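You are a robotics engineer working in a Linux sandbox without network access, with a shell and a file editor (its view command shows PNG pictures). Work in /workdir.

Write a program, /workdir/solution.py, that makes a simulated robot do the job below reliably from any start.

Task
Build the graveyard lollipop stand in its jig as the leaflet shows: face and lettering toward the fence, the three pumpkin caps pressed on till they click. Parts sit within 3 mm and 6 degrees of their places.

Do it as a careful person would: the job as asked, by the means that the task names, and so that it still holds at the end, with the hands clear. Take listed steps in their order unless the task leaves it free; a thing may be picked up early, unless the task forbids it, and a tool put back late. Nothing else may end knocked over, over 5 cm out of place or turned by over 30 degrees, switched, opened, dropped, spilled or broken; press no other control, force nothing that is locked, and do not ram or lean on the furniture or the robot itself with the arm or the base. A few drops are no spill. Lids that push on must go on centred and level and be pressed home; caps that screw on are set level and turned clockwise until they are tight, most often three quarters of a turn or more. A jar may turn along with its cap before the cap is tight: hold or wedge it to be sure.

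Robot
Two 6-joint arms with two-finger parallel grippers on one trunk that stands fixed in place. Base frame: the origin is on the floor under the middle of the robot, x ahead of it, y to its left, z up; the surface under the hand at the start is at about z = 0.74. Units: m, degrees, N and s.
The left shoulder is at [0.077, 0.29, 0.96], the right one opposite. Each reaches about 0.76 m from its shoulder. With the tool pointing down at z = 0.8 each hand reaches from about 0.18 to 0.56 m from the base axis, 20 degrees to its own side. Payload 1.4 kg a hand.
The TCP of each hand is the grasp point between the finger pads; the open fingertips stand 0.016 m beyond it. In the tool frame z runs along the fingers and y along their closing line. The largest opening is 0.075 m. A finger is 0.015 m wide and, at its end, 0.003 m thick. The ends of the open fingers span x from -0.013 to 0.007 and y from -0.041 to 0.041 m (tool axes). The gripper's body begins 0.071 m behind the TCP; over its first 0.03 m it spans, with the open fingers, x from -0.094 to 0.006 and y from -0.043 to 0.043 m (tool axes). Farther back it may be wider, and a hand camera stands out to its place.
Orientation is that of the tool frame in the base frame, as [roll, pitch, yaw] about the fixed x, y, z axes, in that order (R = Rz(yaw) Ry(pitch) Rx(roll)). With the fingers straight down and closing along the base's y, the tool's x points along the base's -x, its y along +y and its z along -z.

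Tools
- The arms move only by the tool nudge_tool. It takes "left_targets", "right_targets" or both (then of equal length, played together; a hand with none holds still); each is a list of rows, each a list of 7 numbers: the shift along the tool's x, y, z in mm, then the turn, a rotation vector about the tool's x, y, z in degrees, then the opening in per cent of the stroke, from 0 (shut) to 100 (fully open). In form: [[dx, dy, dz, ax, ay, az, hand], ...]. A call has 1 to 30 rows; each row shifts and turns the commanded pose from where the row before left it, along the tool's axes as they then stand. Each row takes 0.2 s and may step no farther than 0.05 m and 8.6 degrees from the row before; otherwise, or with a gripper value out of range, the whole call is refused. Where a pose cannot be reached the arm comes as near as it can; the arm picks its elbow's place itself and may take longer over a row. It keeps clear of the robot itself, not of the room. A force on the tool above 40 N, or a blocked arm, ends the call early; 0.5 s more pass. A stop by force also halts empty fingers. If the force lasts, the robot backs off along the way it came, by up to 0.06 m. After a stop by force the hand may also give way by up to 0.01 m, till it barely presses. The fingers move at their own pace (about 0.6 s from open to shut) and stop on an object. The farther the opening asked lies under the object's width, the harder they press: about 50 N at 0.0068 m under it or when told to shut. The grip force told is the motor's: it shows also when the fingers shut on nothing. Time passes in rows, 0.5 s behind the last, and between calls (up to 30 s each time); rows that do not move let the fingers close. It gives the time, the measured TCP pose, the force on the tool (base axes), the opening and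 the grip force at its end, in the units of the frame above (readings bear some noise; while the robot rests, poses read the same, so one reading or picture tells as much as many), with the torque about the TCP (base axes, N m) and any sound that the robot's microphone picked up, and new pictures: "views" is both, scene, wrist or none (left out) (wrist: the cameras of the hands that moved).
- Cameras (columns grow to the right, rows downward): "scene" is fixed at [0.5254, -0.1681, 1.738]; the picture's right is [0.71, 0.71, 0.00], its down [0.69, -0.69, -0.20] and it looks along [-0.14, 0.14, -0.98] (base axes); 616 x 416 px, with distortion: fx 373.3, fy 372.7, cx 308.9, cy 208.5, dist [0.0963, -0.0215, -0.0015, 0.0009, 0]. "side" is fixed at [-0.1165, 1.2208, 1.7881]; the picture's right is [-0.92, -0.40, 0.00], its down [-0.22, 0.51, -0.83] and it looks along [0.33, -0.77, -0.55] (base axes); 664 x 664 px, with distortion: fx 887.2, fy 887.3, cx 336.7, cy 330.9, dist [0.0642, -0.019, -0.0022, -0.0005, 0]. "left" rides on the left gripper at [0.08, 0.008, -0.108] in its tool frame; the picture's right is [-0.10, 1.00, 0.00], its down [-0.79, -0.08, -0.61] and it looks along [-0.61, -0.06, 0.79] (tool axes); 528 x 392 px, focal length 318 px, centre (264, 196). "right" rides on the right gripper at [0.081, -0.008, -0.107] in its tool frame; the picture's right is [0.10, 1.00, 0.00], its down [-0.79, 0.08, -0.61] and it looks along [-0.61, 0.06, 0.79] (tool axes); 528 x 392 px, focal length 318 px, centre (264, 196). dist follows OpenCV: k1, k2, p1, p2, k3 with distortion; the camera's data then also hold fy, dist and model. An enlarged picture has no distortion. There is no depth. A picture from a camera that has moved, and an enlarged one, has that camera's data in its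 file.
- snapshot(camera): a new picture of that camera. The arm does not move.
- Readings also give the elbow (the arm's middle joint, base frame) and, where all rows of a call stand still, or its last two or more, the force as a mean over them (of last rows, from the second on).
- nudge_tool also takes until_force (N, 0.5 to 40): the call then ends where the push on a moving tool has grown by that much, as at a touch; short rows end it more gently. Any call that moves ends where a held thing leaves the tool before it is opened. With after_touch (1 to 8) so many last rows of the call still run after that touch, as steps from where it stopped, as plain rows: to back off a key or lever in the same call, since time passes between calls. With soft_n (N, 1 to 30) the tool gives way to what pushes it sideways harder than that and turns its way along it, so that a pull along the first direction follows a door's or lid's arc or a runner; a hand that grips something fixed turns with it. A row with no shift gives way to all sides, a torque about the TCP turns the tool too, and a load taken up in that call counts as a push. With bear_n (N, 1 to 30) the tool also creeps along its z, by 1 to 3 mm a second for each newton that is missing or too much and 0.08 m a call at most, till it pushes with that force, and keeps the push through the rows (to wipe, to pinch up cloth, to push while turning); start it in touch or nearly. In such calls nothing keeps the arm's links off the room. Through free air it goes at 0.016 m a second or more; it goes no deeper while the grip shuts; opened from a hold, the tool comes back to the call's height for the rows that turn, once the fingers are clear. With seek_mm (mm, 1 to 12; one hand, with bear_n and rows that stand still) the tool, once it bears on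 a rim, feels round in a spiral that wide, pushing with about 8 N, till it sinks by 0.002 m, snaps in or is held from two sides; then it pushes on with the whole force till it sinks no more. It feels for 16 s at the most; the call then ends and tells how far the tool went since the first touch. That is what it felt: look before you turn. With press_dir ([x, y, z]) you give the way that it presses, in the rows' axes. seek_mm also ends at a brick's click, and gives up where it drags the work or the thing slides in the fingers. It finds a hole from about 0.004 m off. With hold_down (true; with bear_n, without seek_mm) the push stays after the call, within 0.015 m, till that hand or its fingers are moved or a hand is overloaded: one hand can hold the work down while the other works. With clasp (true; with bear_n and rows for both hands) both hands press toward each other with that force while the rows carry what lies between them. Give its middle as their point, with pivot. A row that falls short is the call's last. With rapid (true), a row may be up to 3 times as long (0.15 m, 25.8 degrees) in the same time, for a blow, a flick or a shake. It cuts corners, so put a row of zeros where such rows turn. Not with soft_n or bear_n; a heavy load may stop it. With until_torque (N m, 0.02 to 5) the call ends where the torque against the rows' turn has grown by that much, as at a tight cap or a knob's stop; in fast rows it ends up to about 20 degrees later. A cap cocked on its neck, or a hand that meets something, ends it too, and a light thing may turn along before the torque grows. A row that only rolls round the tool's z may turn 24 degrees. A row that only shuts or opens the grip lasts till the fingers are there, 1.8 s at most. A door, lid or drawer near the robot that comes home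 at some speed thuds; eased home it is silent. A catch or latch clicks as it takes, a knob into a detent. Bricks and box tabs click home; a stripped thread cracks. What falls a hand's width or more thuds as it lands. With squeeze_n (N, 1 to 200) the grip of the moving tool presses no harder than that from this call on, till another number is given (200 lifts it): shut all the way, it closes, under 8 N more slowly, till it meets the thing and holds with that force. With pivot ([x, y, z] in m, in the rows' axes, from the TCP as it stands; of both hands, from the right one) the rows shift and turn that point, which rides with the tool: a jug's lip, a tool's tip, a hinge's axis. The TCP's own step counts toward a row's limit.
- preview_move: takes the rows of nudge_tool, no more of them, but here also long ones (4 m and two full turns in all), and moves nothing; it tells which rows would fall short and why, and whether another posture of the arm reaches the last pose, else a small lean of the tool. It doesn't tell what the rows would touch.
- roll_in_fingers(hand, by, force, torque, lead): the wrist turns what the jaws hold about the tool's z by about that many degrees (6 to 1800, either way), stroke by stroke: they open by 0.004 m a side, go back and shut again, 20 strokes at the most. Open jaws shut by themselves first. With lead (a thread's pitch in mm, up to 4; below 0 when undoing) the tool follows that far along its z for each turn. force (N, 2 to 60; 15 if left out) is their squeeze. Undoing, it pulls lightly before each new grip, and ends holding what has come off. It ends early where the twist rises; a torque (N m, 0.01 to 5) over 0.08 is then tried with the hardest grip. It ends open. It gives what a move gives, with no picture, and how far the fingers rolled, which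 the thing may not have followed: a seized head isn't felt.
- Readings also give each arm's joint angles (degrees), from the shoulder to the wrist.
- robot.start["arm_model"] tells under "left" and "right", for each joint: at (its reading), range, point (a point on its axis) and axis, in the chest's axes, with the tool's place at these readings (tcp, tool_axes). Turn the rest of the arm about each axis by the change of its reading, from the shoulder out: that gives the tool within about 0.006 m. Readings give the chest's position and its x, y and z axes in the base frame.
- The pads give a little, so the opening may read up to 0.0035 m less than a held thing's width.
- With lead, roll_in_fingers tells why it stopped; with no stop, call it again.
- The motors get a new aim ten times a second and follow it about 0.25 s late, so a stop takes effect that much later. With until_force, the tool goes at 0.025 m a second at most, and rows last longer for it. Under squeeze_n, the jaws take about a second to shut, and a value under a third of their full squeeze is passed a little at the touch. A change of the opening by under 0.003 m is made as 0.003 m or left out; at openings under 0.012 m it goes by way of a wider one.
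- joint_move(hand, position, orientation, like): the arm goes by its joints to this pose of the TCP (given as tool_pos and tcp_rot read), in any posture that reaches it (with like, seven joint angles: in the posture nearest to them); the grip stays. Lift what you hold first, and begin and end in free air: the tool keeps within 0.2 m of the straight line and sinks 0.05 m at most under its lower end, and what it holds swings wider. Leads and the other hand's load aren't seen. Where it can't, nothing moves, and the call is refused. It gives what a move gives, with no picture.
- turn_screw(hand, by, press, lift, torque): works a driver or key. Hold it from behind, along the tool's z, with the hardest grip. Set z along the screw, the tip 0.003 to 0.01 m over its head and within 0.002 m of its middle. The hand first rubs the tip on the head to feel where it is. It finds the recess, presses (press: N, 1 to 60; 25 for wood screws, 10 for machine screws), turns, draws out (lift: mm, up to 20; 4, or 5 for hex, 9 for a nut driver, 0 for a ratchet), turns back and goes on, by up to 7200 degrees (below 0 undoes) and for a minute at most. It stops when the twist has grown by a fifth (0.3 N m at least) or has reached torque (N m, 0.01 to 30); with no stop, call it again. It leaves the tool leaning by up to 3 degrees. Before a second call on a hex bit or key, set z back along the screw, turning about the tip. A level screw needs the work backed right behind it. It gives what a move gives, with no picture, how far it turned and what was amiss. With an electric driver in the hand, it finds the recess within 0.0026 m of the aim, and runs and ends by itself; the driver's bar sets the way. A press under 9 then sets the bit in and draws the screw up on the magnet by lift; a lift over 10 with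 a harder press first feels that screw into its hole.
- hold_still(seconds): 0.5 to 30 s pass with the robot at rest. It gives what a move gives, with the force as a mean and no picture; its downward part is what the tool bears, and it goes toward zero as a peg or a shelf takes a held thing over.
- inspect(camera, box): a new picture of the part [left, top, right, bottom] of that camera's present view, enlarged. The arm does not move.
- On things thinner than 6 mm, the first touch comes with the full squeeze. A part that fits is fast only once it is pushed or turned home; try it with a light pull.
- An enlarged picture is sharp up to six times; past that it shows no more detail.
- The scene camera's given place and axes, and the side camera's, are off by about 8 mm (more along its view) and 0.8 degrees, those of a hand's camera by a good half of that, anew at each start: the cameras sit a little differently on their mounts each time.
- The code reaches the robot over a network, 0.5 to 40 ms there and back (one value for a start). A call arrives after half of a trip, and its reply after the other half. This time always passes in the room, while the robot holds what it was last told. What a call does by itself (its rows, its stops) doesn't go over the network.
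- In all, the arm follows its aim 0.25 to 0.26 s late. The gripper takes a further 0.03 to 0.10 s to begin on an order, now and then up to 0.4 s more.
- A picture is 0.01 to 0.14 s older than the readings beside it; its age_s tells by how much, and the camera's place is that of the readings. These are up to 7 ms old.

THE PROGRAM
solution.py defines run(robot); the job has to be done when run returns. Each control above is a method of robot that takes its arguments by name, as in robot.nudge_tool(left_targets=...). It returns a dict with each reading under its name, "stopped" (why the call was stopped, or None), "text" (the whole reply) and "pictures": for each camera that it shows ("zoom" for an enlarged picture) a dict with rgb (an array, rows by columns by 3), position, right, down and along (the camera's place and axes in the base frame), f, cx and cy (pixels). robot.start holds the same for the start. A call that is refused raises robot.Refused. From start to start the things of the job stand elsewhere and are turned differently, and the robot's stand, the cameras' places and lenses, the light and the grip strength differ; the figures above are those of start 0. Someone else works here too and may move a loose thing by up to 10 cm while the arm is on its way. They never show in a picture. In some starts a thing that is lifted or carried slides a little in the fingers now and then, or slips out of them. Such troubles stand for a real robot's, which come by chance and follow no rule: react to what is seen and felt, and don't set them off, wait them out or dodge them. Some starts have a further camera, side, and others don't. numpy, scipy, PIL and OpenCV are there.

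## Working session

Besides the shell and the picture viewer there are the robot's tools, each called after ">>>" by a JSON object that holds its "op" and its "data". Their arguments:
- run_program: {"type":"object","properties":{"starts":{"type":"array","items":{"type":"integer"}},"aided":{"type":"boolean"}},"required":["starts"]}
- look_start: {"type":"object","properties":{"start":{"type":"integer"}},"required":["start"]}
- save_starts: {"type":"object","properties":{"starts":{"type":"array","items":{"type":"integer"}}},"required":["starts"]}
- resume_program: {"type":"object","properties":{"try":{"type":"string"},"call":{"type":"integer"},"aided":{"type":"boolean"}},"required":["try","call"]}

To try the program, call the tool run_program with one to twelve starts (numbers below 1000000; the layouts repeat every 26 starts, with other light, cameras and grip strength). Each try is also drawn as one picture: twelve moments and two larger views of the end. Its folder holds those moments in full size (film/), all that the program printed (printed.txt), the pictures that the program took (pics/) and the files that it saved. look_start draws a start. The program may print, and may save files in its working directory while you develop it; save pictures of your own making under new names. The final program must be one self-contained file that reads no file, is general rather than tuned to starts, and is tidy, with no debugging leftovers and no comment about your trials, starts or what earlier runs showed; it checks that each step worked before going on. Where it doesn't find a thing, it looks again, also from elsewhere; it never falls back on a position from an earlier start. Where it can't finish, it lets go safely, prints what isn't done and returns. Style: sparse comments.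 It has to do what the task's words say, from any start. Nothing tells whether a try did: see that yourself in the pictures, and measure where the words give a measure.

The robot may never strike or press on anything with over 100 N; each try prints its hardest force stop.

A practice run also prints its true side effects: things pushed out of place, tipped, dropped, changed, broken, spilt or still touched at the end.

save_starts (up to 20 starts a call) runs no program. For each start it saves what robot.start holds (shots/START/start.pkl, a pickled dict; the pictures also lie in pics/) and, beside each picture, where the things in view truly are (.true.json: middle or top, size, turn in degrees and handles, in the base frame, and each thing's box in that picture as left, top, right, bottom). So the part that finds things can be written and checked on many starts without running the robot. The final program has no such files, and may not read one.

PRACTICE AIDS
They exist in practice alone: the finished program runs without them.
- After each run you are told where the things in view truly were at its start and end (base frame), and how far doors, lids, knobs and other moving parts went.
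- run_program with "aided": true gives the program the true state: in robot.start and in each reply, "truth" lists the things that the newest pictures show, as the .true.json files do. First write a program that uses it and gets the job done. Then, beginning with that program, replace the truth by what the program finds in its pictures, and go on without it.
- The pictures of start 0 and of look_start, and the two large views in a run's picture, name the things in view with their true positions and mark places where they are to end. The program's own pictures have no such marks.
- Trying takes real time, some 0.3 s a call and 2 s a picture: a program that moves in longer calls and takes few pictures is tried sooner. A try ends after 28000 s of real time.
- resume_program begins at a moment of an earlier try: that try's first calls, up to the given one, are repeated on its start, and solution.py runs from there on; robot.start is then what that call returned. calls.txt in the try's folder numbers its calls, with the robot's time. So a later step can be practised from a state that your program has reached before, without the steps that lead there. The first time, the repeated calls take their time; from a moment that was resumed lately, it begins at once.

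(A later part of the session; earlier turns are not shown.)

```bash
cd /workdir; cat src/10_geom.py src/20_shapes.py src/40_room.py
```

```text
"""Builds the graveyard lollipop stand.

The base in its jig serves to calibrate the arms and cameras. Each part is
found by fitting its shape to picture edges, picked with a planned grip (passed
between the hands where it has to be turned over), lined up over its place with
both hand cameras, and pushed home.
"""
import contextlib
import functools
import itertools

import cv2
import numpy as np
from scipy.sparse.csgraph import dijkstra
from scipy.spatial import ConvexHull, cKDTree
from scipy.spatial.transform import Rotation

MM, DEG = 1e-3, np.pi / 180
UP = np.array([0.0, 0.0, 1.0])
TABLE_Z = 0.740
BASE_Z = 0.768
RNG = np.random.default_rng(0)
norm = np.linalg.norm


class Trouble(Exception):
    """A step did not work out."""


MISHAPS = Trouble, ValueError, IndexError, cv2.error


# ---------------------------------------------------------------- geometry

def frame(R=None, p=(0, 0, 0)):
    R = np.eye(3) if R is None else np.asarray(R)
    p = np.asarray(p, float)
    M = np.zeros(np.broadcast_shapes(R.shape[:-2], p.shape[:-1]) + (4, 4))
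    M[..., :3, :3], M[..., :3, 3], M[..., 3, 3] = R, p, 1
    return M


def shift(x=0.0, y=0.0, z=0.0):
    return frame(None, np.stack(np.broadcast_arrays(x, y, z), -1))


def spin(axis, degrees):
    a = np.asarray(degrees, float) * DEG
    i, j = (axis + 1) % 3, (axis + 2) % 3
    M = np.zeros(a.shape + (4, 4))
    M[..., axis, axis] = M[..., 3, 3] = 1
    M[..., i, i] = M[..., j, j] = np.cos(a)
    M[..., j, i] = np.sin(a)
    M[..., i, j] = -np.sin(a)
    return M


def rx(degrees):
    return spin(0, degrees)


def ry(degrees):
    return spin(1, degrees)


def rz(degrees):
    return spin(2, degrees)


def inv(M):
    R = np.swapaxes(M[..., :3, :3], -1, -2)
    return frame(R, -(R @ M[..., :3, 3:])[..., 0])


def apply(M, X):
    X = np.asarray(X, float)
    if X.ndim == 1:
        return M[..., :3, :3] @ X + M[..., :3, 3]
    return X @ np.swapaxes(M[..., :3, :3], -1, -2) + M[..., None, :3, 3]


def unit(v):
    return v / np.maximum(norm(v, axis=-1, keepdims=True), 1e-12)


def motion(x):
    """Rigid motion for a shift and a rotation vector."""
    return frame(Rotation.from_rotvec(x[..., 3:]).as_matrix(), x[..., :3])


def twist(M):
    return np.concatenate([M[..., :3, 3], Rotation.from_matrix(M[..., :3, :3]).as_rotvec()], -1)


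def angle(u, v):
    return np.arccos(np.clip((unit(u) * unit(v)).sum(-1), -1, 1)) / DEG


def heading(M):
    return np.arctan2(M[1, 0], M[0, 0]) / DEG


def swing(u, v):
    """The smallest rotation that takes direction u to v."""
    return motion(np.r_[0, 0, 0, unit(np.cross(u, v)) * angle(u, v) * DEG])


def between(A, B, n):
    """n poses on the straight way from A to B, the last being B."""
    return A @ motion(np.arange(1, n + 1)[:, None] / n * twist(inv(A) @ B))


def adjoint(M):
    R = M[:3, :3]
    return np.block([[R, np.cross(M[:3, 3], R.T).T], [np.zeros((3, 3)), R]])


def grid(*axes):
    return [a.ravel() for a in np.meshgrid(*axes, indexing='ij')]


def box_points(low, high):
    return np.array(list(itertools.product(*zip(low, high))))


class Guess:
    """An uncertain pose: about @ motion(root @ z) @ inv(about) @ pose, z being unit noise."""

    def __init__(self, pose, mm=0.0, degrees=0.0, about=None):
        self.pose = pose
        self.about = frame(None, pose[:3, 3]) if about is None else about
        self.root = np.diag(np.r_[np.broadcast_to(mm, 3) * MM, np.broadcast_to(degrees, 3) * DEG])

    def at(self, z):
        return self.about @ motion(z @ self.root.T) @ inv(self.about) @ self.pose

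    def gain(self):
        return adjoint(self.about) @ self.root

    def narrowed(self, z, cov):
        new = Guess(self.at(z), about=self.about)
        new.root = self.root @ np.linalg.cholesky(cov + 1e-12 * np.eye(6))
        return new

    def spread(self, point):
        """Largest standard deviation of a point that rides on the pose."""
        A = self.gain()
        return norm(A[:3] + np.cross(A[3:].T, point).T, 2)


# -------------------------------------------------------------- kinematics

SIDE = {'left': -1, 'right': 1}
Q_LOW = np.array([-148.0, -88, 2, -88, 2, -118])
Q_HIGH = np.array([173.0, 118, 175, 88, 178, 118])
SHOULDER, UPPER, FORE, CRANK, WRIST, REACH, ASIDE = 0.02, 0.264, 0.245, 0.06, 0.074, 0.1665, 0.044
LOWER, STRAIGHT = np.hypot(FORE, CRANK), np.arctan2(CRANK, FORE) / DEG
LENS = {'left': shift(0.0797, 0.008, -0.1073) @ rz(95.7) @ rx(-37.86),
        'right': shift(0.0795, -0.0077, -0.1076) @ rz(84.5) @ rx(-37.86)}


def mount(hand):
    return np.array([0.06, -0.3 * SIDE[hand], 0.96])


def links(hand, q, stand=np.eye(4)):
    """Frames of upper arm, forearm, wrist and tool."""
    s = SIDE[hand]
    q = np.moveaxis(np.asarray(q, float), -1, 0)
    upper = stand @ frame(None, mount(hand)) @ rz(s * q[0]) @ shift(SHOULDER) @ ry(q[1])
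    fore = upper @ shift(z=UPPER) @ ry(q[2])
    wrist = fore @ shift(-CRANK, 0, FORE) @ ry(q[3])
    tool = wrist @ shift(z=WRIST) @ rx(s * (q[4] - 90)) @ rz(s * q[5]) @ shift(ASIDE, 0, REACH)
    return upper, fore, wrist, tool


def forward(hand, q, stand=np.eye(4)):
    return links(hand, q, stand)[3]


def decompose(hand, M):
    """For tool poses: first joint, slope and length of the line from shoulder to wrist, pitch, last two joints."""
    s = SIDE[hand]
    w = apply(M, [-ASIDE, 0, -REACH]) - mount(hand)
    turn = np.arctan2(w[..., 1], w[..., 0]) / DEG
    R = rz(-turn) @ M
    lean = np.arcsin(np.clip(-R[..., 1, 2], -1, 1)) / DEG
    pitch = np.arctan2(R[..., 0, 2], R[..., 2, 2]) / DEG % 360
    R = rx(-lean) @ ry(-pitch) @ R
    roll = np.arctan2(R[..., 1, 0], R[..., 0, 0]) / DEG
    u = np.hypot(w[..., 0], w[..., 1]) - SHOULDER - WRIST * np.sin(pitch * DEG)
    v = w[..., 2] - WRIST * np.cos(pitch * DEG)
    return s * turn, np.arctan2(u, v), np.hypot(u, v), pitch, 90 + s * lean, s * roll


def compose(first, slope, length, pitch, fifth, sixth):
    k = (length ** 2 - UPPER ** 2 - LOWER ** 2) / (2 * UPPER * LOWER)
    bend = np.arccos(np.where(np.abs(k) <= 1, k, np.nan))
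    lift = (slope - np.arctan2(LOWER * np.sin(bend), UPPER + LOWER * np.cos(bend))) / DEG
    elbow = bend / DEG + STRAIGHT
    return np.stack([first, lift, elbow, pitch - lift - elbow, fifth, sixth], -1)


def inverse(hand, M):
    """Joint angles for tool poses; NaN where the arm is too short."""
    return compose(*decompose(hand, M))


def displaced(hand, q, by, sign=1):
    """Joint angles with the tool shifted. Along a nearly straight arm the shift fades away."""
    first, slope, length, *rest = decompose(hand, frame(None, sign * by) @ forward(hand, q))
    before = np.sqrt(UPPER ** 2 + LOWER ** 2 + 2 * UPPER * LOWER * np.cos((q[..., 2] - STRAIGHT) * DEG))
    soft = 2 * MM + 0.7 * np.maximum(by[..., 0], 0)
    slack = soft * np.log1p(np.expm1((UPPER + LOWER - before) / soft) * np.exp((before - length) / soft))
    return compose(first, slope, UPPER + LOWER - np.maximum(slack, 1e-9), *rest)


def wrist_radius(q):
    """How far the wrist stands before the first joint's axis."""
    leans = np.cumsum(q[..., 1:4], -1) - (0, STRAIGHT, 0)
    return SHOULDER + np.sin(leans * DEG) @ (UPPER, LOWER, WRIST)


def jacobian(hand, q):
    """Shift and turn of the tool, in base axes, per radian of each joint."""
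    tool = forward(hand, q)
    moved = twist(inv(tool) @ forward(hand, q + 0.01 * np.eye(6))) / (0.01 * DEG)
    return np.c_[moved[:, :3] @ tool[:3, :3].T, moved[:, 3:] @ tool[:3, :3].T].T


def gravity(q):
    """Rough load on each joint, N m."""
    wrist = 1.5 * np.sin(q[..., 1:4].sum(-1) * DEG)
    elbow = wrist + 5.1 * np.sin((q[..., 1] + q[..., 2] - STRAIGHT) * DEG)
    shoulder = elbow + 8.5 * np.sin(q[..., 1] * DEG)
    zero = np.zeros_like(wrist)
    return np.stack([zero, shoulder, elbow, wrist, zero, zero], -1)


def tool_pose(yaw, tilt, roll=0.0):
    """Fingers down, then leant by tilt toward the heading yaw."""
    return rz(yaw) @ ry(180 - np.asarray(tilt, float)) @ rz(roll)


# ------------------------------------------------------------------ shapes

def outside(X, low, high):
    beyond = np.maximum(np.maximum(low - X, X - high), 0)
    return np.sqrt(np.einsum('...i,...i', beyond, beyond))


class Shape:
    """Convex pieces (material, corners in mm), outlines of dark marks on their faces, and how rough a likeness it is."""

    def __init__(self, pieces, marks=(), floor=-np.inf, rough=0.15):
        self.rough = rough * MM
        self.materials = np.array([material for material, _ in pieces])
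        self.corners = [np.asarray(corners, float) * MM for _, corners in pieces]
        planes, edges, self.starts = [], [], []
        for k, corners in enumerate(self.corners):
            hull = ConvexHull(corners)
            self.starts.append(len(planes))
            planes += list(np.unique(hull.equations.round(7), axis=0))
            for i, around in enumerate(hull.neighbors):
                for corner, j in enumerate(around):
                    n1, n2 = hull.equations[[i, j], :3]
                    if i < j and n1 @ n2 < 0.9999:
                        a, b = corners[np.delete(hull.simplices[i], corner)]
                        edges.append(np.r_[a, b, n1, n2, k])
        self.planes = np.array(planes)
        self.edges = np.array([e for e in edges if min(e[2], e[5]) > floor * MM])
        self.marks = np.array([np.r_[a * MM, b * MM, face] for loop, face in marks
                               for a, b in zip(loop, np.roll(loop, -1, 0))]).reshape(-1, 9)
        self.boxes = [np.array([bound(corners, 0) for corners in self.corners]) for bound in (np.min, np.max)]
        every = np.vstack(self.corners)
        self.low, self.high = every.min(0), every.max(0)
        self.middle = (self.low + self.high) / 2
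        self.radius = norm(every - self.middle, axis=1).max()

    def cast(self, origin, rays):
        """Depth (in ray lengths, inf for a miss), piece and surface normal of the first hits."""
        along = rays @ self.planes[:, :3].T
        t = -(self.planes[:, :3] @ origin + self.planes[:, 3]) / np.where(along == 0, 1e-12, along)
        entering = np.where(along < 0, t, -np.inf)
        enter = np.maximum.reduceat(entering, self.starts, axis=1)
        leave = np.minimum.reduceat(np.where(along >= 0, t, np.inf), self.starts, axis=1)
        enter = np.where((enter < leave) & (enter > 0), enter, np.inf)
        depth = enter.min(1)
        return depth, enter.argmin(1), self.planes[(entering == depth[:, None]).argmax(1), :3]

    def distance(self, X, pieces=slice(None)):
        """Lower bound on the distance of points from the shape; below zero inside."""
        by_planes = np.maximum.reduceat(X @ self.planes[:, :3].T + self.planes[:, 3], self.starts, axis=1)
        by_boxes = outside(X[:, None], *self.boxes)
        return np.where(by_boxes > 0, np.maximum(by_planes, by_boxes), by_planes)[:, pieces].min(1, initial=np.inf)

    def skin(self):
        """Points along the edges, about 5 mm apart."""
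        X = np.vstack([np.linspace(e[:3], e[3:6], 2 + int(norm(e[3:6] - e[:3]) / 0.004)) for e in self.edges])
        return X[np.unique(np.round(X / 0.005), axis=0, return_index=True)[1]]


def block(x, y, z):
    return list(itertools.product(x, y, z))


def plate(outline):
    return [(x, y, z) for x in (-4.5, 4.5) for y, z in outline]


def both_sides(outline):
    return [plate(outline), plate([(-y, z) for y, z in outline])]


def mirrored(outline):
    return plate(list(outline) + [(-y, z) for y, z in outline])


def arch(radius, z, n):
    return [(radius * np.cos(a), z + radius * np.sin(a)) for a in np.linspace(0, np.pi, n + 1)]


def lathe(profile, n=24):
    a = np.arange(n) * 2 * np.pi / n
    grow = 1 + (np.pi / n) ** 2 / 3
    return [(grow * r * np.cos(t), grow * r * np.sin(t), z) for r, z in profile for t in a]


def ring(x, y, z, radius, n=20):
    return np.array(lathe([(radius, z)], n)) + (x, y, 0), UP


def slot(x, y):
    return np.array([(x + a * 4.9, y + b * 12.4, 0) for a, b in ((1, 1), (-1, 1), (-1, -1), (1, -1))]), UP


def eye(y, z, wide, high):
    a = np.arange(14) * 2 * np.pi / 14
    return np.stack([np.full(14, -4.5), y - wide * np.cos(a), z + high * np.sin(a)], 1), np.array([-1.0, 0, 0])


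def made_of(material, pieces):
    return [(material, corners) for corners in pieces]


# Places on the base: x away from the fence, y to the left, mm from its middle.
SLOTS = {'pegged': (20, -90), 'ghost': (50, -18), 'round': (-2, 98), 'cross': (-2, 40), 'pointed': (-2, -18)}
STICK_HOLES = {'yellow': (50, 112), 'purple': (50, 74), 'red': (50, 36)}
POST_HOLES = [(-52, -105), (-52, 0), (-52, 105)]

TAB = [('wood', block((-4.5, 4.5), (-12, 12), (-13.8, 0)) + block((-3.4, 3.4), (-10.9, 10.9), (-15,)))]
BRANCHES = (both_sides([(12.9, 48), (29.7, 60), (26.3, 67.5), (12.5, 63.2)])
            + both_sides([(29.7, 60), (41.7, 83), (35.5, 84.7), (26.3, 67.5)])
            + both_sides([(12.4, 83.7), (23.5, 96), (18.5, 102.5), (11.4, 98.2)])
            + both_sides([(23.5, 96), (29.5, 119), (23.2, 121), (18.5, 102.5)]))


def lollipop(colour):
    ball = [(3.2, 75.3), (10.1, 79.5), (12.8, 85.7), (12.8, 93), (9.9, 100), (2.5, 103)]
    return Shape([('stick', lathe([(2, 0), (2, 67)], 16)), (colour, lathe([(5.7, 66.8), (2.6, 75.3)], 16)),
                  (colour, lathe(ball, 16))], rough=0.25)


SHAPES = {
    'base': Shape([('green', block((-70, 70), (-130, 130), (-26, 0)))],
                  [slot(*p) for p in SLOTS.values()] + [ring(*p, 0, 2.4, 12) for p in STICK_HOLES.values()]
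                  + [ring(*p, 0, 5.2) for p in POST_HOLES], floor=-1),
    'pegged': Shape(TAB + made_of('bark', [mirrored([(16.5, 0), (13.8, 12)]), mirrored([(13.8, 12), (12.8, 60)])]
                                  + both_sides([(5, 60), (12.8, 60), (12.5, 84), (11, 128), (6.5, 128), (5, 125)]) + BRANCHES)),
    'forked': Shape(made_of('bark', both_sides([(6.5, 0), (16.5, 0), (13.8, 12), (5, 12), (5, 3)])
                            + both_sides([(13.8, 12), (12.8, 62), (5, 62), (5, 12)])
                            + [mirrored([(12.8, 62), (12.5, 84), (11.6, 100), (9, 130), (0, 142)])] + BRANCHES)),
    'ghost': Shape(TAB + made_of('white', [mirrored([(23, 0), (20, 30)]),
                                           plate([(20, 30), (-20, 30)] + arch(18, 70, 10))]
                                 + both_sides([(20, 30), (29, 43), (25, 49), (19, 46)])),
                   [eye(-6, 74, 3.2, 4.4), eye(6, 74, 3.2, 4.4), eye(0, 62, 3.4, 5)]),
    'round': Shape(TAB + made_of('stone', [plate([(22, 0), (-22, 0)] + arch(22, 38, 10))])),
    'cross': Shape(TAB + made_of('stone', [mirrored([(18, 0), (18, 8), (8, 12)]), mirrored([(8, 12), (8, 72)]),
                                           mirrored([(22, 42), (22, 56)])])),
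    'pointed': Shape(TAB + made_of('stone', [mirrored([(22, 0), (22, 42), (13, 57), (0, 68)])])),
    'yellow': lollipop('yellow'), 'purple': lollipop('purple'), 'red': lollipop('red'),
    'post': Shape([('wood', lathe([(4.8, -14), (4.8, 0)])), ('black', lathe([(7.5, 0), (7.5, 22)])),
                   ('wood', lathe([(4, 22), (4, 41), (3, 42)]))]),
    'rail': Shape([('black', block((-10, 10), (-122, 122), (0, 9)))], [ring(0, y, 9, 4.8) for _, y in POST_HOLES]),
    'cap': Shape([('orange', lathe([(9.1, 0), (11.7, 3.3), (11.7, 13.7), (9.1, 17)], 16)),
                  ('green', lathe([(2.3, 17), (1.9, 23)], 12))], [(ring(0, 0, 0, 4.2)[0][::-1], -UP)], rough=0.35),
    'rack': Shape([('pine', block((-135.5, 135.5), (-75, 75), (-19.5, 0)))], floor=-1),
    'tray': Shape([('pine', block((-92.5, 92.5), (-75, 75), (-19.5, 0)))],
                  [ring(x, y, 0, r, 12) for x in (-67.5, -2.5, 62.5) for y, r in ((0, 5.2), (-54, 2.4))], floor=-1),
    'blocks': Shape([('pine', block((-20, 20), (y - 6, y + 6), (-11.5, 0))) for y in (-71, 71)]),
    'leaflet': Shape([('paper', block((0, 3), (-208, 208), (0, 304)))]),
}

# The finger on the tool's +y side, shut.
FINGER = Shape(made_of('black', [
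    [(-5, 0, 16), (6, 0, 16), (-4, 3, 16), (6, 3, 16), (-33, 0, -13), (6, 0, -13), (-30, 9.5, -13), (6, 9.5, -13)],
    [(-33, 0, -13), (6, 0, -13), (-30, 9.5, -13), (6, 9.5, -13), (-60, 1, -40), (6, 1, -40), (-60, 19, -40), (6, 19, -40)],
    [(-60, 1, -40), (6, 1, -40), (-60, 19, -40), (6, 19, -40)] + block((-94, 6), (2, 27), (-68, -53))]))
PALM = Shape(made_of('black', [block((-94, 6), (-43, 43), (-87, -63)), block((-94, -16), (-28, 28), (-200, -87)),
                               block((-16, 100), (-18, 18), (-134, -116))]))


# --------------------------------------------------------------- clearance

FAR = 0.025
WIDE = 0.075


class Thing:
    """Something in the room; it counts as lost while its place is not known."""

    def __init__(self, kind, pose=None, shape=None):
        self.kind, self.pose, self.shape = kind, pose, shape or SHAPES[kind]
        self.lost = pose is None
        self.racked = self.handled = self.slipped = False

    def put(self, pose):
        self.pose, self.lost = pose, False


def fixture(pose, x, y, z, kind='fixture'):
    return Thing(kind, pose, Shape([('wood', block(x, y, z))]))


def zone(pose, x, y, z):
    """Space to keep out of; unlike a fixture it hides nothing."""
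    return fixture(pose, x, y, z, 'zone')


def hand_spheres():
    """Rows of x, y, z, radius, and the side to which the sphere moves as the hand opens."""
    rows = []
    for z in (14.5, 11.5, 7.5, 2.5, -4, -11, -19, -29, -41, -56):
        r = np.interp(-z, (-16, 0, 13, 40, 56), (1.5, 3.25, 4.75, 9.5, 13.5))
        back = np.interp(-z, (-16, 32, 53), (-6, -50, -94))
        rows += [(x, side * r, z, r, side * 500) for x in np.linspace(back + r, 6 - r, 5) for side in (-1, 1)]
    rows += [(x, y, -78, 14, 0) for x in np.linspace(-85, -3, 5) for y in np.linspace(-34, 34, 4)]
    rows += [(-44, 0, z, 33, 0) for z in (-112, -140, -168, -196)]
    rows += [(x, 0, -122, 12, 0) for x in (-5, 10, 25, 40, 55, 70)]
    rows += [(87, y, -119, 17, 0) for y in (-9, 9)]
    return np.array(rows) * MM


HAND = hand_spheres()
LIMBS = [np.array(rows) * MM for rows in (
    [(0, 0, z, 45) for z in (100, 180, 264)],
    [(-60, 0, z, 40) for z in (20, 75, 130, 185)],
    [(0, 0, 0, 45), (0, 0, 74, 38), (-40, 0, 74, 38), (-68, 0, 74, 38)])]
OUTERMOST = np.union1d(ConvexHull(HAND[:, :3] + WIDE * HAND[:, 4:] * (0, 1, 0)).vertices, np.arange(20, len(HAND), 7))
RADII = np.concatenate([HAND[:, 3]] + [limb[:, 3] for limb in LIMBS])


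def hand_at(tool, opening):
    return apply(tool, HAND[:, :3] + np.asarray(opening)[..., None, None] * HAND[:, 4:] * (0, 1, 0))


def arm_at(arm, q, opening):
    *frames, tool = links(arm.hand, q, arm.stand)
    return np.concatenate([hand_at(tool, opening)] + [apply(M, limb[:, :3]) for M, limb in zip(frames, LIMBS)], -2)


def gap_to_own_arm(hand, q):
    """Gap that is left before the robot would hold the hand off its own upper arm and mount."""
    upper, _, _, tool = links(hand, q)
    X = hand_at(np.eye(4), WIDE)[OUTERMOST]
    on_arm, on_mount = apply(inv(upper) @ tool, X), apply(tool, X) - mount(hand)
    return (np.minimum(norm(on_arm - np.clip(on_arm, 0, (0, 0, UPPER)), axis=-1) - 0.048,
                       norm(on_mount - np.clip(on_mount, (0, 0, -0.11), 0), axis=-1) - 0.065) - HAND[OUTERMOST, 3]).min(-1)


def gap_to_things(X, radii, things):
    """Least gap between each set of spheres and the things, up to FAR."""
    gap = np.full(len(X), FAR)
    if not len(X):
        return gap
    flat = X.reshape(-1, 3).astype(np.float32)
    tree = cKDTree(flat, balanced_tree=False, compact_nodes=False, leafsize=64)
    for thing in things:
        shape = thing.shape
        near = np.array(tree.query_ball_point(apply(thing.pose, shape.middle), shape.radius + radii.max() + FAR), int)
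        local = apply(inv(thing.pose), flat[near].reshape(-1, 3))
        row, r = near // X.shape[1], radii[near % X.shape[1]]
        close = outside(local, shape.low, shape.high) - r < np.maximum(gap[row], 0)
        np.minimum.at(gap, row[close], shape.distance(local[close]) - r[close])
    return gap


def gap_to_spheres(X, radii, Y, other_radii):
    """Least gap between each set of spheres and the spheres Y."""
    gap = np.empty(len(X))
    for i in range(0, len(X), 40):
        A = X[i:i + 40]
        squares = (A * A).sum(-1)[..., None] + (Y * Y).sum(-1) - 2 * A @ Y.T
        gap[i:i + 40] = ((np.sqrt(np.maximum(squares, 0)) - other_radii).min(-1) - radii).min(-1)
    return gap


def gap_to_room(X, radii, things):
    return np.minimum(gap_to_things(X, radii, things), (X[..., 2] - radii).min(-1) - TABLE_Z + 2 * MM)


def shaded(origin, X, Y, radii):
    """Which of the points X lie behind one of the spheres Y, seen from origin."""
    rays, to = unit(X - origin), Y - origin
    along = rays @ to.T
    return (((to * to).sum(1) - along ** 2 < radii ** 2) & (along > 0)
            & (along < norm(X - origin, axis=1)[:, None])).any(1)
```

```bash
cd /workdir; cat src/60_bench.py src/70_plan.py
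```

```text
# ------------------------------------------------------------------- bench

STICK_DEPTH = 20
RACK_PLACES = {kind: shift(*np.array(place) * MM) for kind, place in {
    'round': (-103.5, -40, 0), 'pointed': (-103.5, 40, 0), 'cross': (-34.5, -40, 0), 'ghost': (-34.5, 40, 0),
    'pegged': (34.5, 0, 0), 'forked': (102.5, 0, -13.5)}.items()}


class Step:
    """A part's place on the base, how far above it the way in begins, and the steps whose parts it goes onto."""

    def __init__(self, kind, place, z, rise, on=(), turn=0):
        self.kind, self.rise, self.on = kind, rise * MM, on
        self.at = shift(place[0] * MM, place[1] * MM, z * MM) @ rz(turn)
        self.part = None
        self.done = self.clicked = False
        self.relays = self.reseats = 0

    def goal(self, base):
        if len(self.on) == 1:
            return self.on[0].part.pose @ inv(self.on[0].at) @ self.at
        if self.on:
            tops = apply(inv(base), [apply(step.part.pose, (0, 0, step.part.shape.high[2])) for step in self.on])
            along = tops[-1] - tops[0]
            return base @ shift(*tops.mean(0)[:2], self.at[2, 3]) @ rz(-np.arctan2(along[0], along[1]) / DEG)
        return base @ self.at


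def leaflet_steps():
    pegged = Step('pegged', SLOTS['pegged'], 0, 15)
    posts = [Step('post', place, 0, 14) for place in POST_HOLES]
    return ([pegged, Step('forked', SLOTS['pegged'], 0, 128, [pegged], 90)]
            + [Step(kind, place, -STICK_DEPTH, STICK_DEPTH) for kind, place in STICK_HOLES.items()]
            + [Step(kind, SLOTS[kind], 0, 15) for kind in ('ghost', 'round', 'pointed', 'cross')]
            + posts + [Step('rail', POST_HOLES[1], 22, 20, posts)]
            + [Step('cap', place, 31, 11, [post]) for place, post in zip(POST_HOLES, posts)])


def surroundings(base):
    """The jig, the wall and the neighbouring bench space."""
    return [zone(base, (-84, 84), (-104, 104), (-30, -10)), zone(base, (-50, 50), (-144, 144), (-30, -10)),
            zone(base, (-500, 500), (-520, -420), (-30, 900)),
            zone(base, (-160, 110), (372, 490), (-30, 30)), zone(base, (-160, 400), (490, 800), (-30, 50)),
            zone(base, (150, 500), (395, 800), (-30, 320))]


# ------------------------------------------------------------------- grips

APPROACH, LIFT, HOVER = 0.045, 0.022, 0.004
PICK_PLAY, RELEASE_PLAY = 0.014, 0.008
HANDS_APART = 0.003
ROUND = np.arange(0, 360, 15)


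def flat(edges, faces):
    """Pinches across a flat part's edges (z, width, cost) and on its faces (y, z, cost)."""
    return ([((0, 0, z), rz(90), width, cost) for z, width, cost in edges]
            + [((0, side * y, z), rz(0), 9, cost) for y, z, cost in faces for side in {1, 1 - 2 * bool(y)}])


# Per kind: pinches (middle, frame whose x is the closing line, width, cost) and the turns that leave it the same.
PINCHES = {
    'pegged': (flat([(120, 58, 0.8), (121, 22, 0.6), (28, 27, 0.2)], [(24, 108, 0.6), (33, 72, 0.6), (0, 35, 0)]), (0, 180)),
    'forked': (flat([(120, 58, 0.8), (120, 18, 0.6), (73, 25, 0.6)], [(24, 108, 0.3), (33, 72, 0.3), (0, 125, 0.3), (9, 25, 0.3)]), (0, 180)),
    'ghost': (flat([(67, 36, 0.2), (71, 36, 0.3), (15, 43, 0.3)], [(0, 75, 0.1), (11, 15, 0.1)])
              + [((0, 0, 71), rx(-skew) @ rz(90 - skew), 37, 0.3 + skew / 40) for skew in (4, 8, 12)], (0,)),
    'round': (flat([(24, 44, 0), (33, 44, 0.2)], [(0, 48, 0.1), (12, 25, 0.1)]), (0,)),
    'pointed': (flat([(25, 44, 0), (35, 44, 0.2)], [(0, 52, 0.1), (12, 25, 0.1)]), (0,)),
    'cross': (flat([(64, 16, 0.3), (49, 44, 0.1), (26, 16, 0)], [(0, 62, 0.1), (14, 49, 0.1)]), (0,)),
    'post': ([((0, 0, 12), rz(0), 15, 0), ((0, 0, 17), rz(0), 15, 0.1), ((0, 0, 33), rz(0), 8, 0.5), ((0, 0, -8), rz(0), 9.6, 0.7)], ROUND),
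    'rail': ([((0, y, 4.5), rz(0), 20, abs(y) / 80) for y in (-75, -50, -25, 0, 25, 50, 75)], (0, 180)),
    'cap': ([((0, 0, 9), rz(0), 24, 0), ((0, 0, 12), rz(0), 24, 0.2)], ROUND),
}
for colour in STICK_HOLES:
    PINCHES[colour] = ([((0, 0, 90), ry(lean), 26, 0.3 + lean / 100) for lean in (0, 25, 50)]
                       + [((0, 0, z), rz(0), 4, 0.9 - z / 100) for z in (15, 30, 45, 57)], ROUND)

# Round parts may also be pinched askew: stretch of the axis, width, and whether the part then swings into line.
STRETCHES = {'post': [(5, 18, 15, True), (28, 37, 8, True)], 'cap': [(8, 11, 24, True)],
             **{colour: [(6, 66, 4, True), (89.5, 89.5, 26, False)] for colour in STICK_HOLES}}


class Grip:
    """A hand's hold on a part: the tool's pose in the part's frame, and how much wider the fingers come."""

    def __init__(self, arm, pose, width, play=PICK_PLAY, settled=None):
        self.arm, self.pose, self.width, self.play = arm, pose, width, play
        self.settled = pose if settled is None else settled


@functools.lru_cache(None)
def pinches_for(kind):
    """Tool poses in the part's frame (by pinch and turn), widths and costs."""
    pinches, turns = PINCHES[kind]
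    flip, about, depth = grid((0, 180) if len(turns) < 3 else (0,), np.arange(0, 360, 10), (2.0, 7.0, 11.0, 13.0))
    poses = np.concatenate([frame(None, np.array(middle) * MM) @ axes @ rx(about) @ rz(flip - 90) @ shift(z=-depth * MM)
                            for middle, axes, _, _ in pinches])
    widths = np.repeat([pinch[2] * MM for pinch in pinches], len(depth))
    costs = np.concatenate([pinch[3] + 0.008 * (depth - 2) ** 2 + 0.6 * (depth > 12) for pinch in pinches])
    part = [Thing(kind, np.eye(4))]
    good = gap_to_things(hand_at(poses, widths), HAND[:, 3], part) > -0.8 * MM
    for back in (0, 0.012, 0.025, APPROACH):
        good &= gap_to_things(hand_at(poses @ shift(z=-back), widths + RELEASE_PLAY), HAND[:, 3], part) > 2.5 * MM
    return rz(turns) @ poses[good, None], widths[good], costs[good]


def crowding(gap, least):
    return np.where(gap > least, 2.0 * np.exp(-np.abs(gap - least) / (4 * MM)), np.inf)


def reach_costs(arm, tools, widths, things, rise, play, least=2.5 * MM):
    """Cost of each tool pose, with the way in along the fingers and the way up."""
    size = tools.shape[:-2]
    tools, widths = tools.reshape(-1, 4, 4), np.broadcast_to(widths, size).ravel()
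    alive = np.arange(len(tools))
    strain, gap = np.zeros(len(tools)), np.full(len(tools), FAR)
    stations = [(0, 0, play), (0, APPROACH, play), (0, 0.015, play), (0, 0.03, play)]
    stations += [(h, 0, 0) for h in np.linspace(rise, 0, int(rise / 0.02) + 1, endpoint=False)]
    postures = []
    for up, back, _ in stations:
        q = np.full((len(tools), 6), np.nan)
        q[alive] = arm.inverse(shift(z=up) @ tools[alive] @ shift(z=-back))
        strain[alive] = np.maximum(strain[alive], arm.strain(q[alive]))
        alive = alive[np.isfinite(strain[alive])]
        postures.append(q)
    for q, (_, _, extra) in zip(postures, stations):
        X = arm_at(arm, q[alive], np.minimum(widths[alive] + extra, WIDE))
        gap[alive] = np.minimum(gap[alive], gap_to_room(X, RADII, things))
        alive = alive[gap[alive] > least]
    return (strain + crowding(gap, least)).reshape(size)


def pick_costs(arm, kind, pose, things, lift=LIFT, among=slice(None)):
    """Cost, by pinch and turn, of taking a part that lies at the pose."""
    poses, widths, costs = (values[among] for values in pinches_for(kind))
    return reach_costs(arm, pose @ poses, widths[:, None], things, lift, PICK_PLAY) + costs[:, None]


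def held_costs(arm, poses, things, rise):
    """Cost of putting the held part at each of the poses."""
    return reach_costs(arm, poses @ inv(arm.grip), arm.span, things, rise, RELEASE_PLAY, -1.5 * MM)


def easiest_grip(rig, part, things):
    """The cost and grip of the easiest way to take a part, whatever is to come after."""
    poses, widths, _ = pinches_for(part.kind)
    costs = np.array([pick_costs(arm, part.kind, part.pose, things) for arm in rig.arms])
    hand, k, turn = np.unravel_index(costs.argmin(), costs.shape)
    return costs.min(), Grip(rig.arms[hand], poses[k, turn], widths[k])


def stretched_grip(rig, part):
    """The best of all pinches, however skew or tight, on a round part that is hard to get at; or None."""
    things, axis, least, best = rig.loose(part), part.pose[:3, 2], 16.0, None
    for arm, (first, last, width, swings) in itertools.product(rig.arms, STRETCHES.get(part.kind, ())):
        toward = part.pose[:3, 3] - mount(arm.hand)
        bearing = np.arctan2(toward[1], toward[0]) / DEG
        # Yaw, tilt and roll; then, in mm, the spot on the axis, where it lies between the pads, and the play.
        low = np.array([bearing - 60, 0, -130, first, -2, -3, 4, 6])
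        high = np.array([bearing + 60, 80, 130, last, 3.5, 3, 13.5, 30])
        x = RNG.uniform(low, high, (20000, 8))
        for spread in (0.08, 0.06, 0.04, 0.03, 0.02, 0.015, 0.01, 0.01, 0.005, 0):
            tools = tool_pose(*x[:, :3].T)
            tools[:, :3, 3] = apply(part.pose, x[:, 3:4] * MM * UP)
            tools = tools @ shift(*-x[:, 4:7].T * MM)
            closing = tools[:, :3, 1]
            skew = np.abs(90 - angle(closing, axis))
            # The fingers shove the part along the bench, and so toward the edge of their pads, before they hold it.
            shove = np.einsum('nij,ni->nj', tools[:, :3, :3], closing * (1, 1, 0) if axis[2] > 0.7 else np.cross(axis, [UP]))
            drift = 2 * np.abs(shove / np.maximum(np.abs(shove[:, 1:2]), 0.1))
            q = arm.inverse(np.array([tools, tools @ shift(z=-0.012), tools @ shift(z=-0.035), shift(z=LIFT) @ tools]))
            cost = (arm.strain(q).max(0) + swings * (skew / 25) ** 2
                    + np.exp((x[:, 6] + drift[:, 2] - 13) / 2) + np.exp((x[:, 4] + drift[:, 0] - 4) / 1.5))
            keep = np.flatnonzero(cost < 9)[:1500]
            if not len(keep):
                break
            X = arm_at(arm, q[:, keep], (width + x[keep, 7]) * MM)
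            room = np.min([gap_to_things(each, RADII, things) for each in X], 0)
            room = np.minimum(room, (X[..., 2] - RADII).min((0, 2)) - TABLE_Z + 3.5 * MM)
            own = np.min([gap_to_things(each, RADII, [part]) for each in X[:3]], 0)
            cost = cost[keep] + 2 * np.exp(1.3 - room / (1.5 * MM)) + 2 * np.exp(1.7 - own / (1.8 * MM))
            order = keep[np.argsort(cost)[:25]]
            k = order[0]
            if cost.min() < least:
                R = frame((inv(tools[k]) @ part.pose)[:3, :3])
                R = swing(R[:3, 2], R[:3, 2] * (1, 1 - swings, 1)) @ R
                held = shift(x[k, 4] * MM, 0, x[k, 6] * MM) @ R @ shift(z=-x[k, 3] * MM)
                least, best = cost.min(), Grip(arm, inv(part.pose) @ tools[k], width * MM, x[k, 7] * MM, inv(held))
            x = np.repeat(x[order], 20, 0)
            x = np.clip(x + RNG.normal(0, spread, x.shape) * (high - low), low, high)
    print('      stretched', round(least, 1))  # dev
    return best


def hands_gap(old, new):
    """Gap between the hands as one takes over from the other."""
    back = shift(z=-np.array([0, 0.012, 0.025, APPROACH]))
    r = HAND[:, 3]
    return min(gap_to_spheres(hand_at(new.pose @ back, min(new.width + new.play, WIDE)), r, hand_at(old.pose, old.width), r).min(),
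               gap_to_spheres(hand_at(old.pose @ back, old.width + RELEASE_PLAY), r, hand_at(new.pose, new.width), r).min())


class Planner:
    """Chooses how a part gets from where it is to a step's place: by one hand, or passed between them."""

    PASSING = 2.0

    def __init__(self, rig, part, step):
        self.rig, self.part = rig, part
        self.rise = step.rise + 2 * HOVER
        self.turns = rz(PINCHES[part.kind][1])
        self.target = step.goal(rig.base.pose)
        self.poses, self.widths, self.costs = pinches_for(part.kind)
        self.things = rig.loose(part)
        self.placing = {arm: (reach_costs(arm, self.target @ self.poses, self.widths[:, None], self.things, self.rise, RELEASE_PLAY)
                              .min(1) + 2 * self.costs + self.softness(self.poses[:, 0])) for arm in rig.arms}
        self.easy = {arm: self.easy_poses(arm) for arm in rig.arms}

    def softness(self, poses):
        """Cost of a leaning hand, which gives way, where the part has to be pressed on."""
        return (self.part.kind == 'cap') * (angle(poses[..., :3, 2], -UP) / 28) ** 2

    def direct(self, arm):
        """Cost of placing the part as it is held, and the part's best turn for it."""
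        costs = held_costs(arm, self.target @ self.turns, self.things, self.rise)
        return costs.min() + self.softness(inv(arm.grip)), self.turns[costs.argmin()]

    def easy_poses(self, arm, count=6000):
        """Easy tool poses between the arms."""
        tools = tool_pose(SIDE[arm.hand] * RNG.uniform(-20, 130, count), RNG.uniform(-10, 110, count), RNG.uniform(-180, 180, count))
        tools[:, :3, 3] = RNG.uniform((0.28, -0.12, 0.88), (0.5, 0.12, 1.02), (count, 3))
        return tools[arm.strain(arm.inverse(tools)) < 0.3]

    def meeting(self, old, new):
        """Cost of passing the part from one grip to another, and the giver's tool pose for it."""
        gap = hands_gap(old, new)
        if gap < HANDS_APART:
            return np.inf, None
        giver, taker = old.arm, new.arm
        gives = self.easy[giver]
        takes = gives @ inv(old.pose) @ new.pose
        cost = taker.strain(taker.inverse(takes)) + 3 * (gives[:, 2, 3] - 0.88)
        for k in np.argsort(cost)[:8]:
            if cost[k] > 1.5:
                break
            back = shift(z=-np.array([0, APPROACH]))
            qg, qt = giver.inverse(gives[k] @ back), taker.inverse(takes[k] @ back)
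            strain = giver.strain(qg).max() + taker.strain(qt).max()
            if strain < 1.5:
                G, T = arm_at(giver, qg, old.width), arm_at(taker, qt, WIDE)
                skin = apply(gives[k] @ inv(old.pose), SKINS[self.part.kind])[None]
                limbs = slice(len(HAND), None)
                room = min(gap_to_room(np.vstack([G, T]), RADII, self.things).min(),
                           gap_to_room(skin, np.zeros(skin.shape[1]), self.things)[0],
                           gap_to_spheres(G[:, limbs], RADII[limbs], T[0], RADII).min(),
                           gap_to_spheres(T[:, limbs], RADII[limbs], G[0], RADII).min())
                if room > 0.02:
                    return self.PASSING + strain + 1.5 * np.exp(-(gap - HANDS_APART) / (6 * MM)), gives[k]
        return np.inf, None

    def passes(self, old, costs, bound, most=3, patience=150):
        """The best ways to pass the part into a grip of the other hand: (cost, grip, giver's pose)."""
        facing = self.poses[..., :3, 2] @ old.pose[:3, 2]
        spacing = norm(self.poses[..., :3, 3] - old.pose[:3, 3], axis=-1)
        guess = costs[:, None] + 0.7 * (facing + 0.4) ** 2 + np.exp(-spacing / 0.03) + RNG.uniform(0, 0.5, facing.shape)
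        found = []
        for flat_index in np.argsort(guess, axis=None)[:patience]:
            k, turn = np.unravel_index(flat_index, guess.shape)
            if not costs[k] + self.PASSING < bound:
                continue
            new = Grip(self.rig.other(old.arm), self.poses[k, turn], self.widths[k])
            cost, pose = self.meeting(old, new)
            if np.isfinite(cost):
                found.append((cost + costs[k], new, pose))
                if len(found) == most:
                    break
        return sorted(found, key=lambda way: way[0])

    def onward(self, grip, bound=np.inf, twice=True):
        """The cheapest pass on the way from a grip to the place, or None."""
        ways = self.passes(grip, self.placing[self.rig.other(grip.arm)], bound)
        bound = min([bound] + [way[0] for way in ways])
        rest = self.placing[grip.arm].min() + self.PASSING
        if twice and rest + self.PASSING < bound:
            for cost, middle, pose in self.passes(grip, self.costs, bound - rest, 6, 300):
                then = self.passes(middle, self.placing[grip.arm], bound - cost, 2, 80)
                if then:
                    ways.append((cost + then[0][0], middle, pose))
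        return min(ways, key=lambda way: way[0], default=None)

    def pick(self, lift=LIFT, spurned=(), passing=True):
        """The cost and the first grip of the best way; the grip is None if there is no way."""
        least, best, starts = np.inf, None, []
        for arm in self.rig.arms:
            costs = pick_costs(arm, self.part.kind, self.part.pose, self.things, lift)
            for failed in spurned:
                costs += 1.5 * (failed.arm is arm) * (angle(self.poses[..., :3, 2], failed.pose[:3, 2]) < 15)
            for k in np.flatnonzero(np.isfinite(costs.min(1))):
                cost, grip = costs[k].min(), Grip(arm, self.poses[k, costs[k].argmin()], self.widths[k])
                starts.append((cost, grip))
                if cost + self.placing[arm][k] < least:
                    least, best = cost + self.placing[arm][k], grip
        starts.sort(key=lambda start: start[0])
        for twice in (False, True) if passing else ():
            tried = []
            for cost, grip in starts:
                if len(tried) > (3 if twice else 10) or cost + self.PASSING > least:
                    break
                if not any(old.arm is grip.arm and norm(twist(inv(old.pose) @ grip.pose) * (20, 20, 20, 1, 1, 1)) < 0.45
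                           for old in tried):
                    tried.append(grip)
                    way = self.onward(grip, least - cost, twice)
                    if way and cost + way[0] < least:
                        least, best = cost + way[0], grip
        return least, best

    def free_spots(self, count=4):
        """Roomy spots on the bench before the base."""
        x, y = grid(np.arange(-0.29, -0.14, 0.015), np.arange(-0.2, 0.33, 0.015))
        X = apply(self.rig.base.pose, np.c_[x, y, 0 * x]) * (1, 1, 0) + TABLE_Z * UP
        X = X[X[:, 0] > 0.24]
        size = self.part.shape.radius
        cost = 2 * norm(X[:, :2] - (0.33, 0), axis=1)
        for margin in (0.0, 0.025, 0.05):
            cost += 2 * (1 - gap_to_things(X[:, None], np.array([size + margin]), self.things) / FAR)
        spots = []
        for k in np.argsort(cost):
            if cost[k] < cost.min() + 2.5 and all(norm(X[k] - spot) > 0.05 for spot in spots):
                spots.append(X[k])
        return spots[:count]

    def ways_to_rest(self, arm, rests):
        """Cost, pose and height of release for the held part at the free spots, turned as in the rests."""
        options = []
        for spot, turn in itertools.product(self.free_spots(), rests):
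            rest = rested(self.part.kind, turn)
            rest = shift(*-apply(rest, self.part.shape.middle)[:2]) @ rest
            yaws = np.arange(0, 360, 20) if turn is not UPRIGHT or len(self.turns) < 3 else np.zeros(1)
            for drop in (0.0,) if turn is UPRIGHT else (0.0, 0.012, 0.03):
                poses = (frame(None, spot + drop * UP) @ rz(yaws) @ rest)[:, None] @ self.turns
                costs = held_costs(arm, poses, self.things, LIFT) + 80 * drop + 2 * (turn is not rests[0])
                options += [(row.min(), each[row.argmin()], drop) for row, each in zip(costs, poses) if np.isfinite(row.min())]
        return options

    def resting_place(self, arm):
        """Where to let go of the held part so that it can be taken up well from there; or None."""
        kind = self.part.kind
        options = self.ways_to_rest(arm, [turn for turn in LOOKS[kind][2] if turn is not UPRIGHT or kind not in RACK_PLACES])
        for lean in (70, 50, 25):
            options = options or self.ways_to_rest(arm, ry([lean, -lean, 180 - lean, lean - 180]))
        least, best = np.inf, None
        for cost, pose, drop in sorted(options, key=lambda option: option[0])[:30]:
            then = 6.0
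            for hand, placing in self.placing.items():
                among = np.argsort(placing)[:np.isfinite(placing).sum()]
                among = among[::len(among) // 70 + 1]
                then = min(then, (pick_costs(hand, kind, shift(z=-drop) @ pose, self.things, among=among).min(1) + placing[among])
                           .min(initial=np.inf))
            if cost + then < least:
                least, best = cost + then, pose
        return best
```

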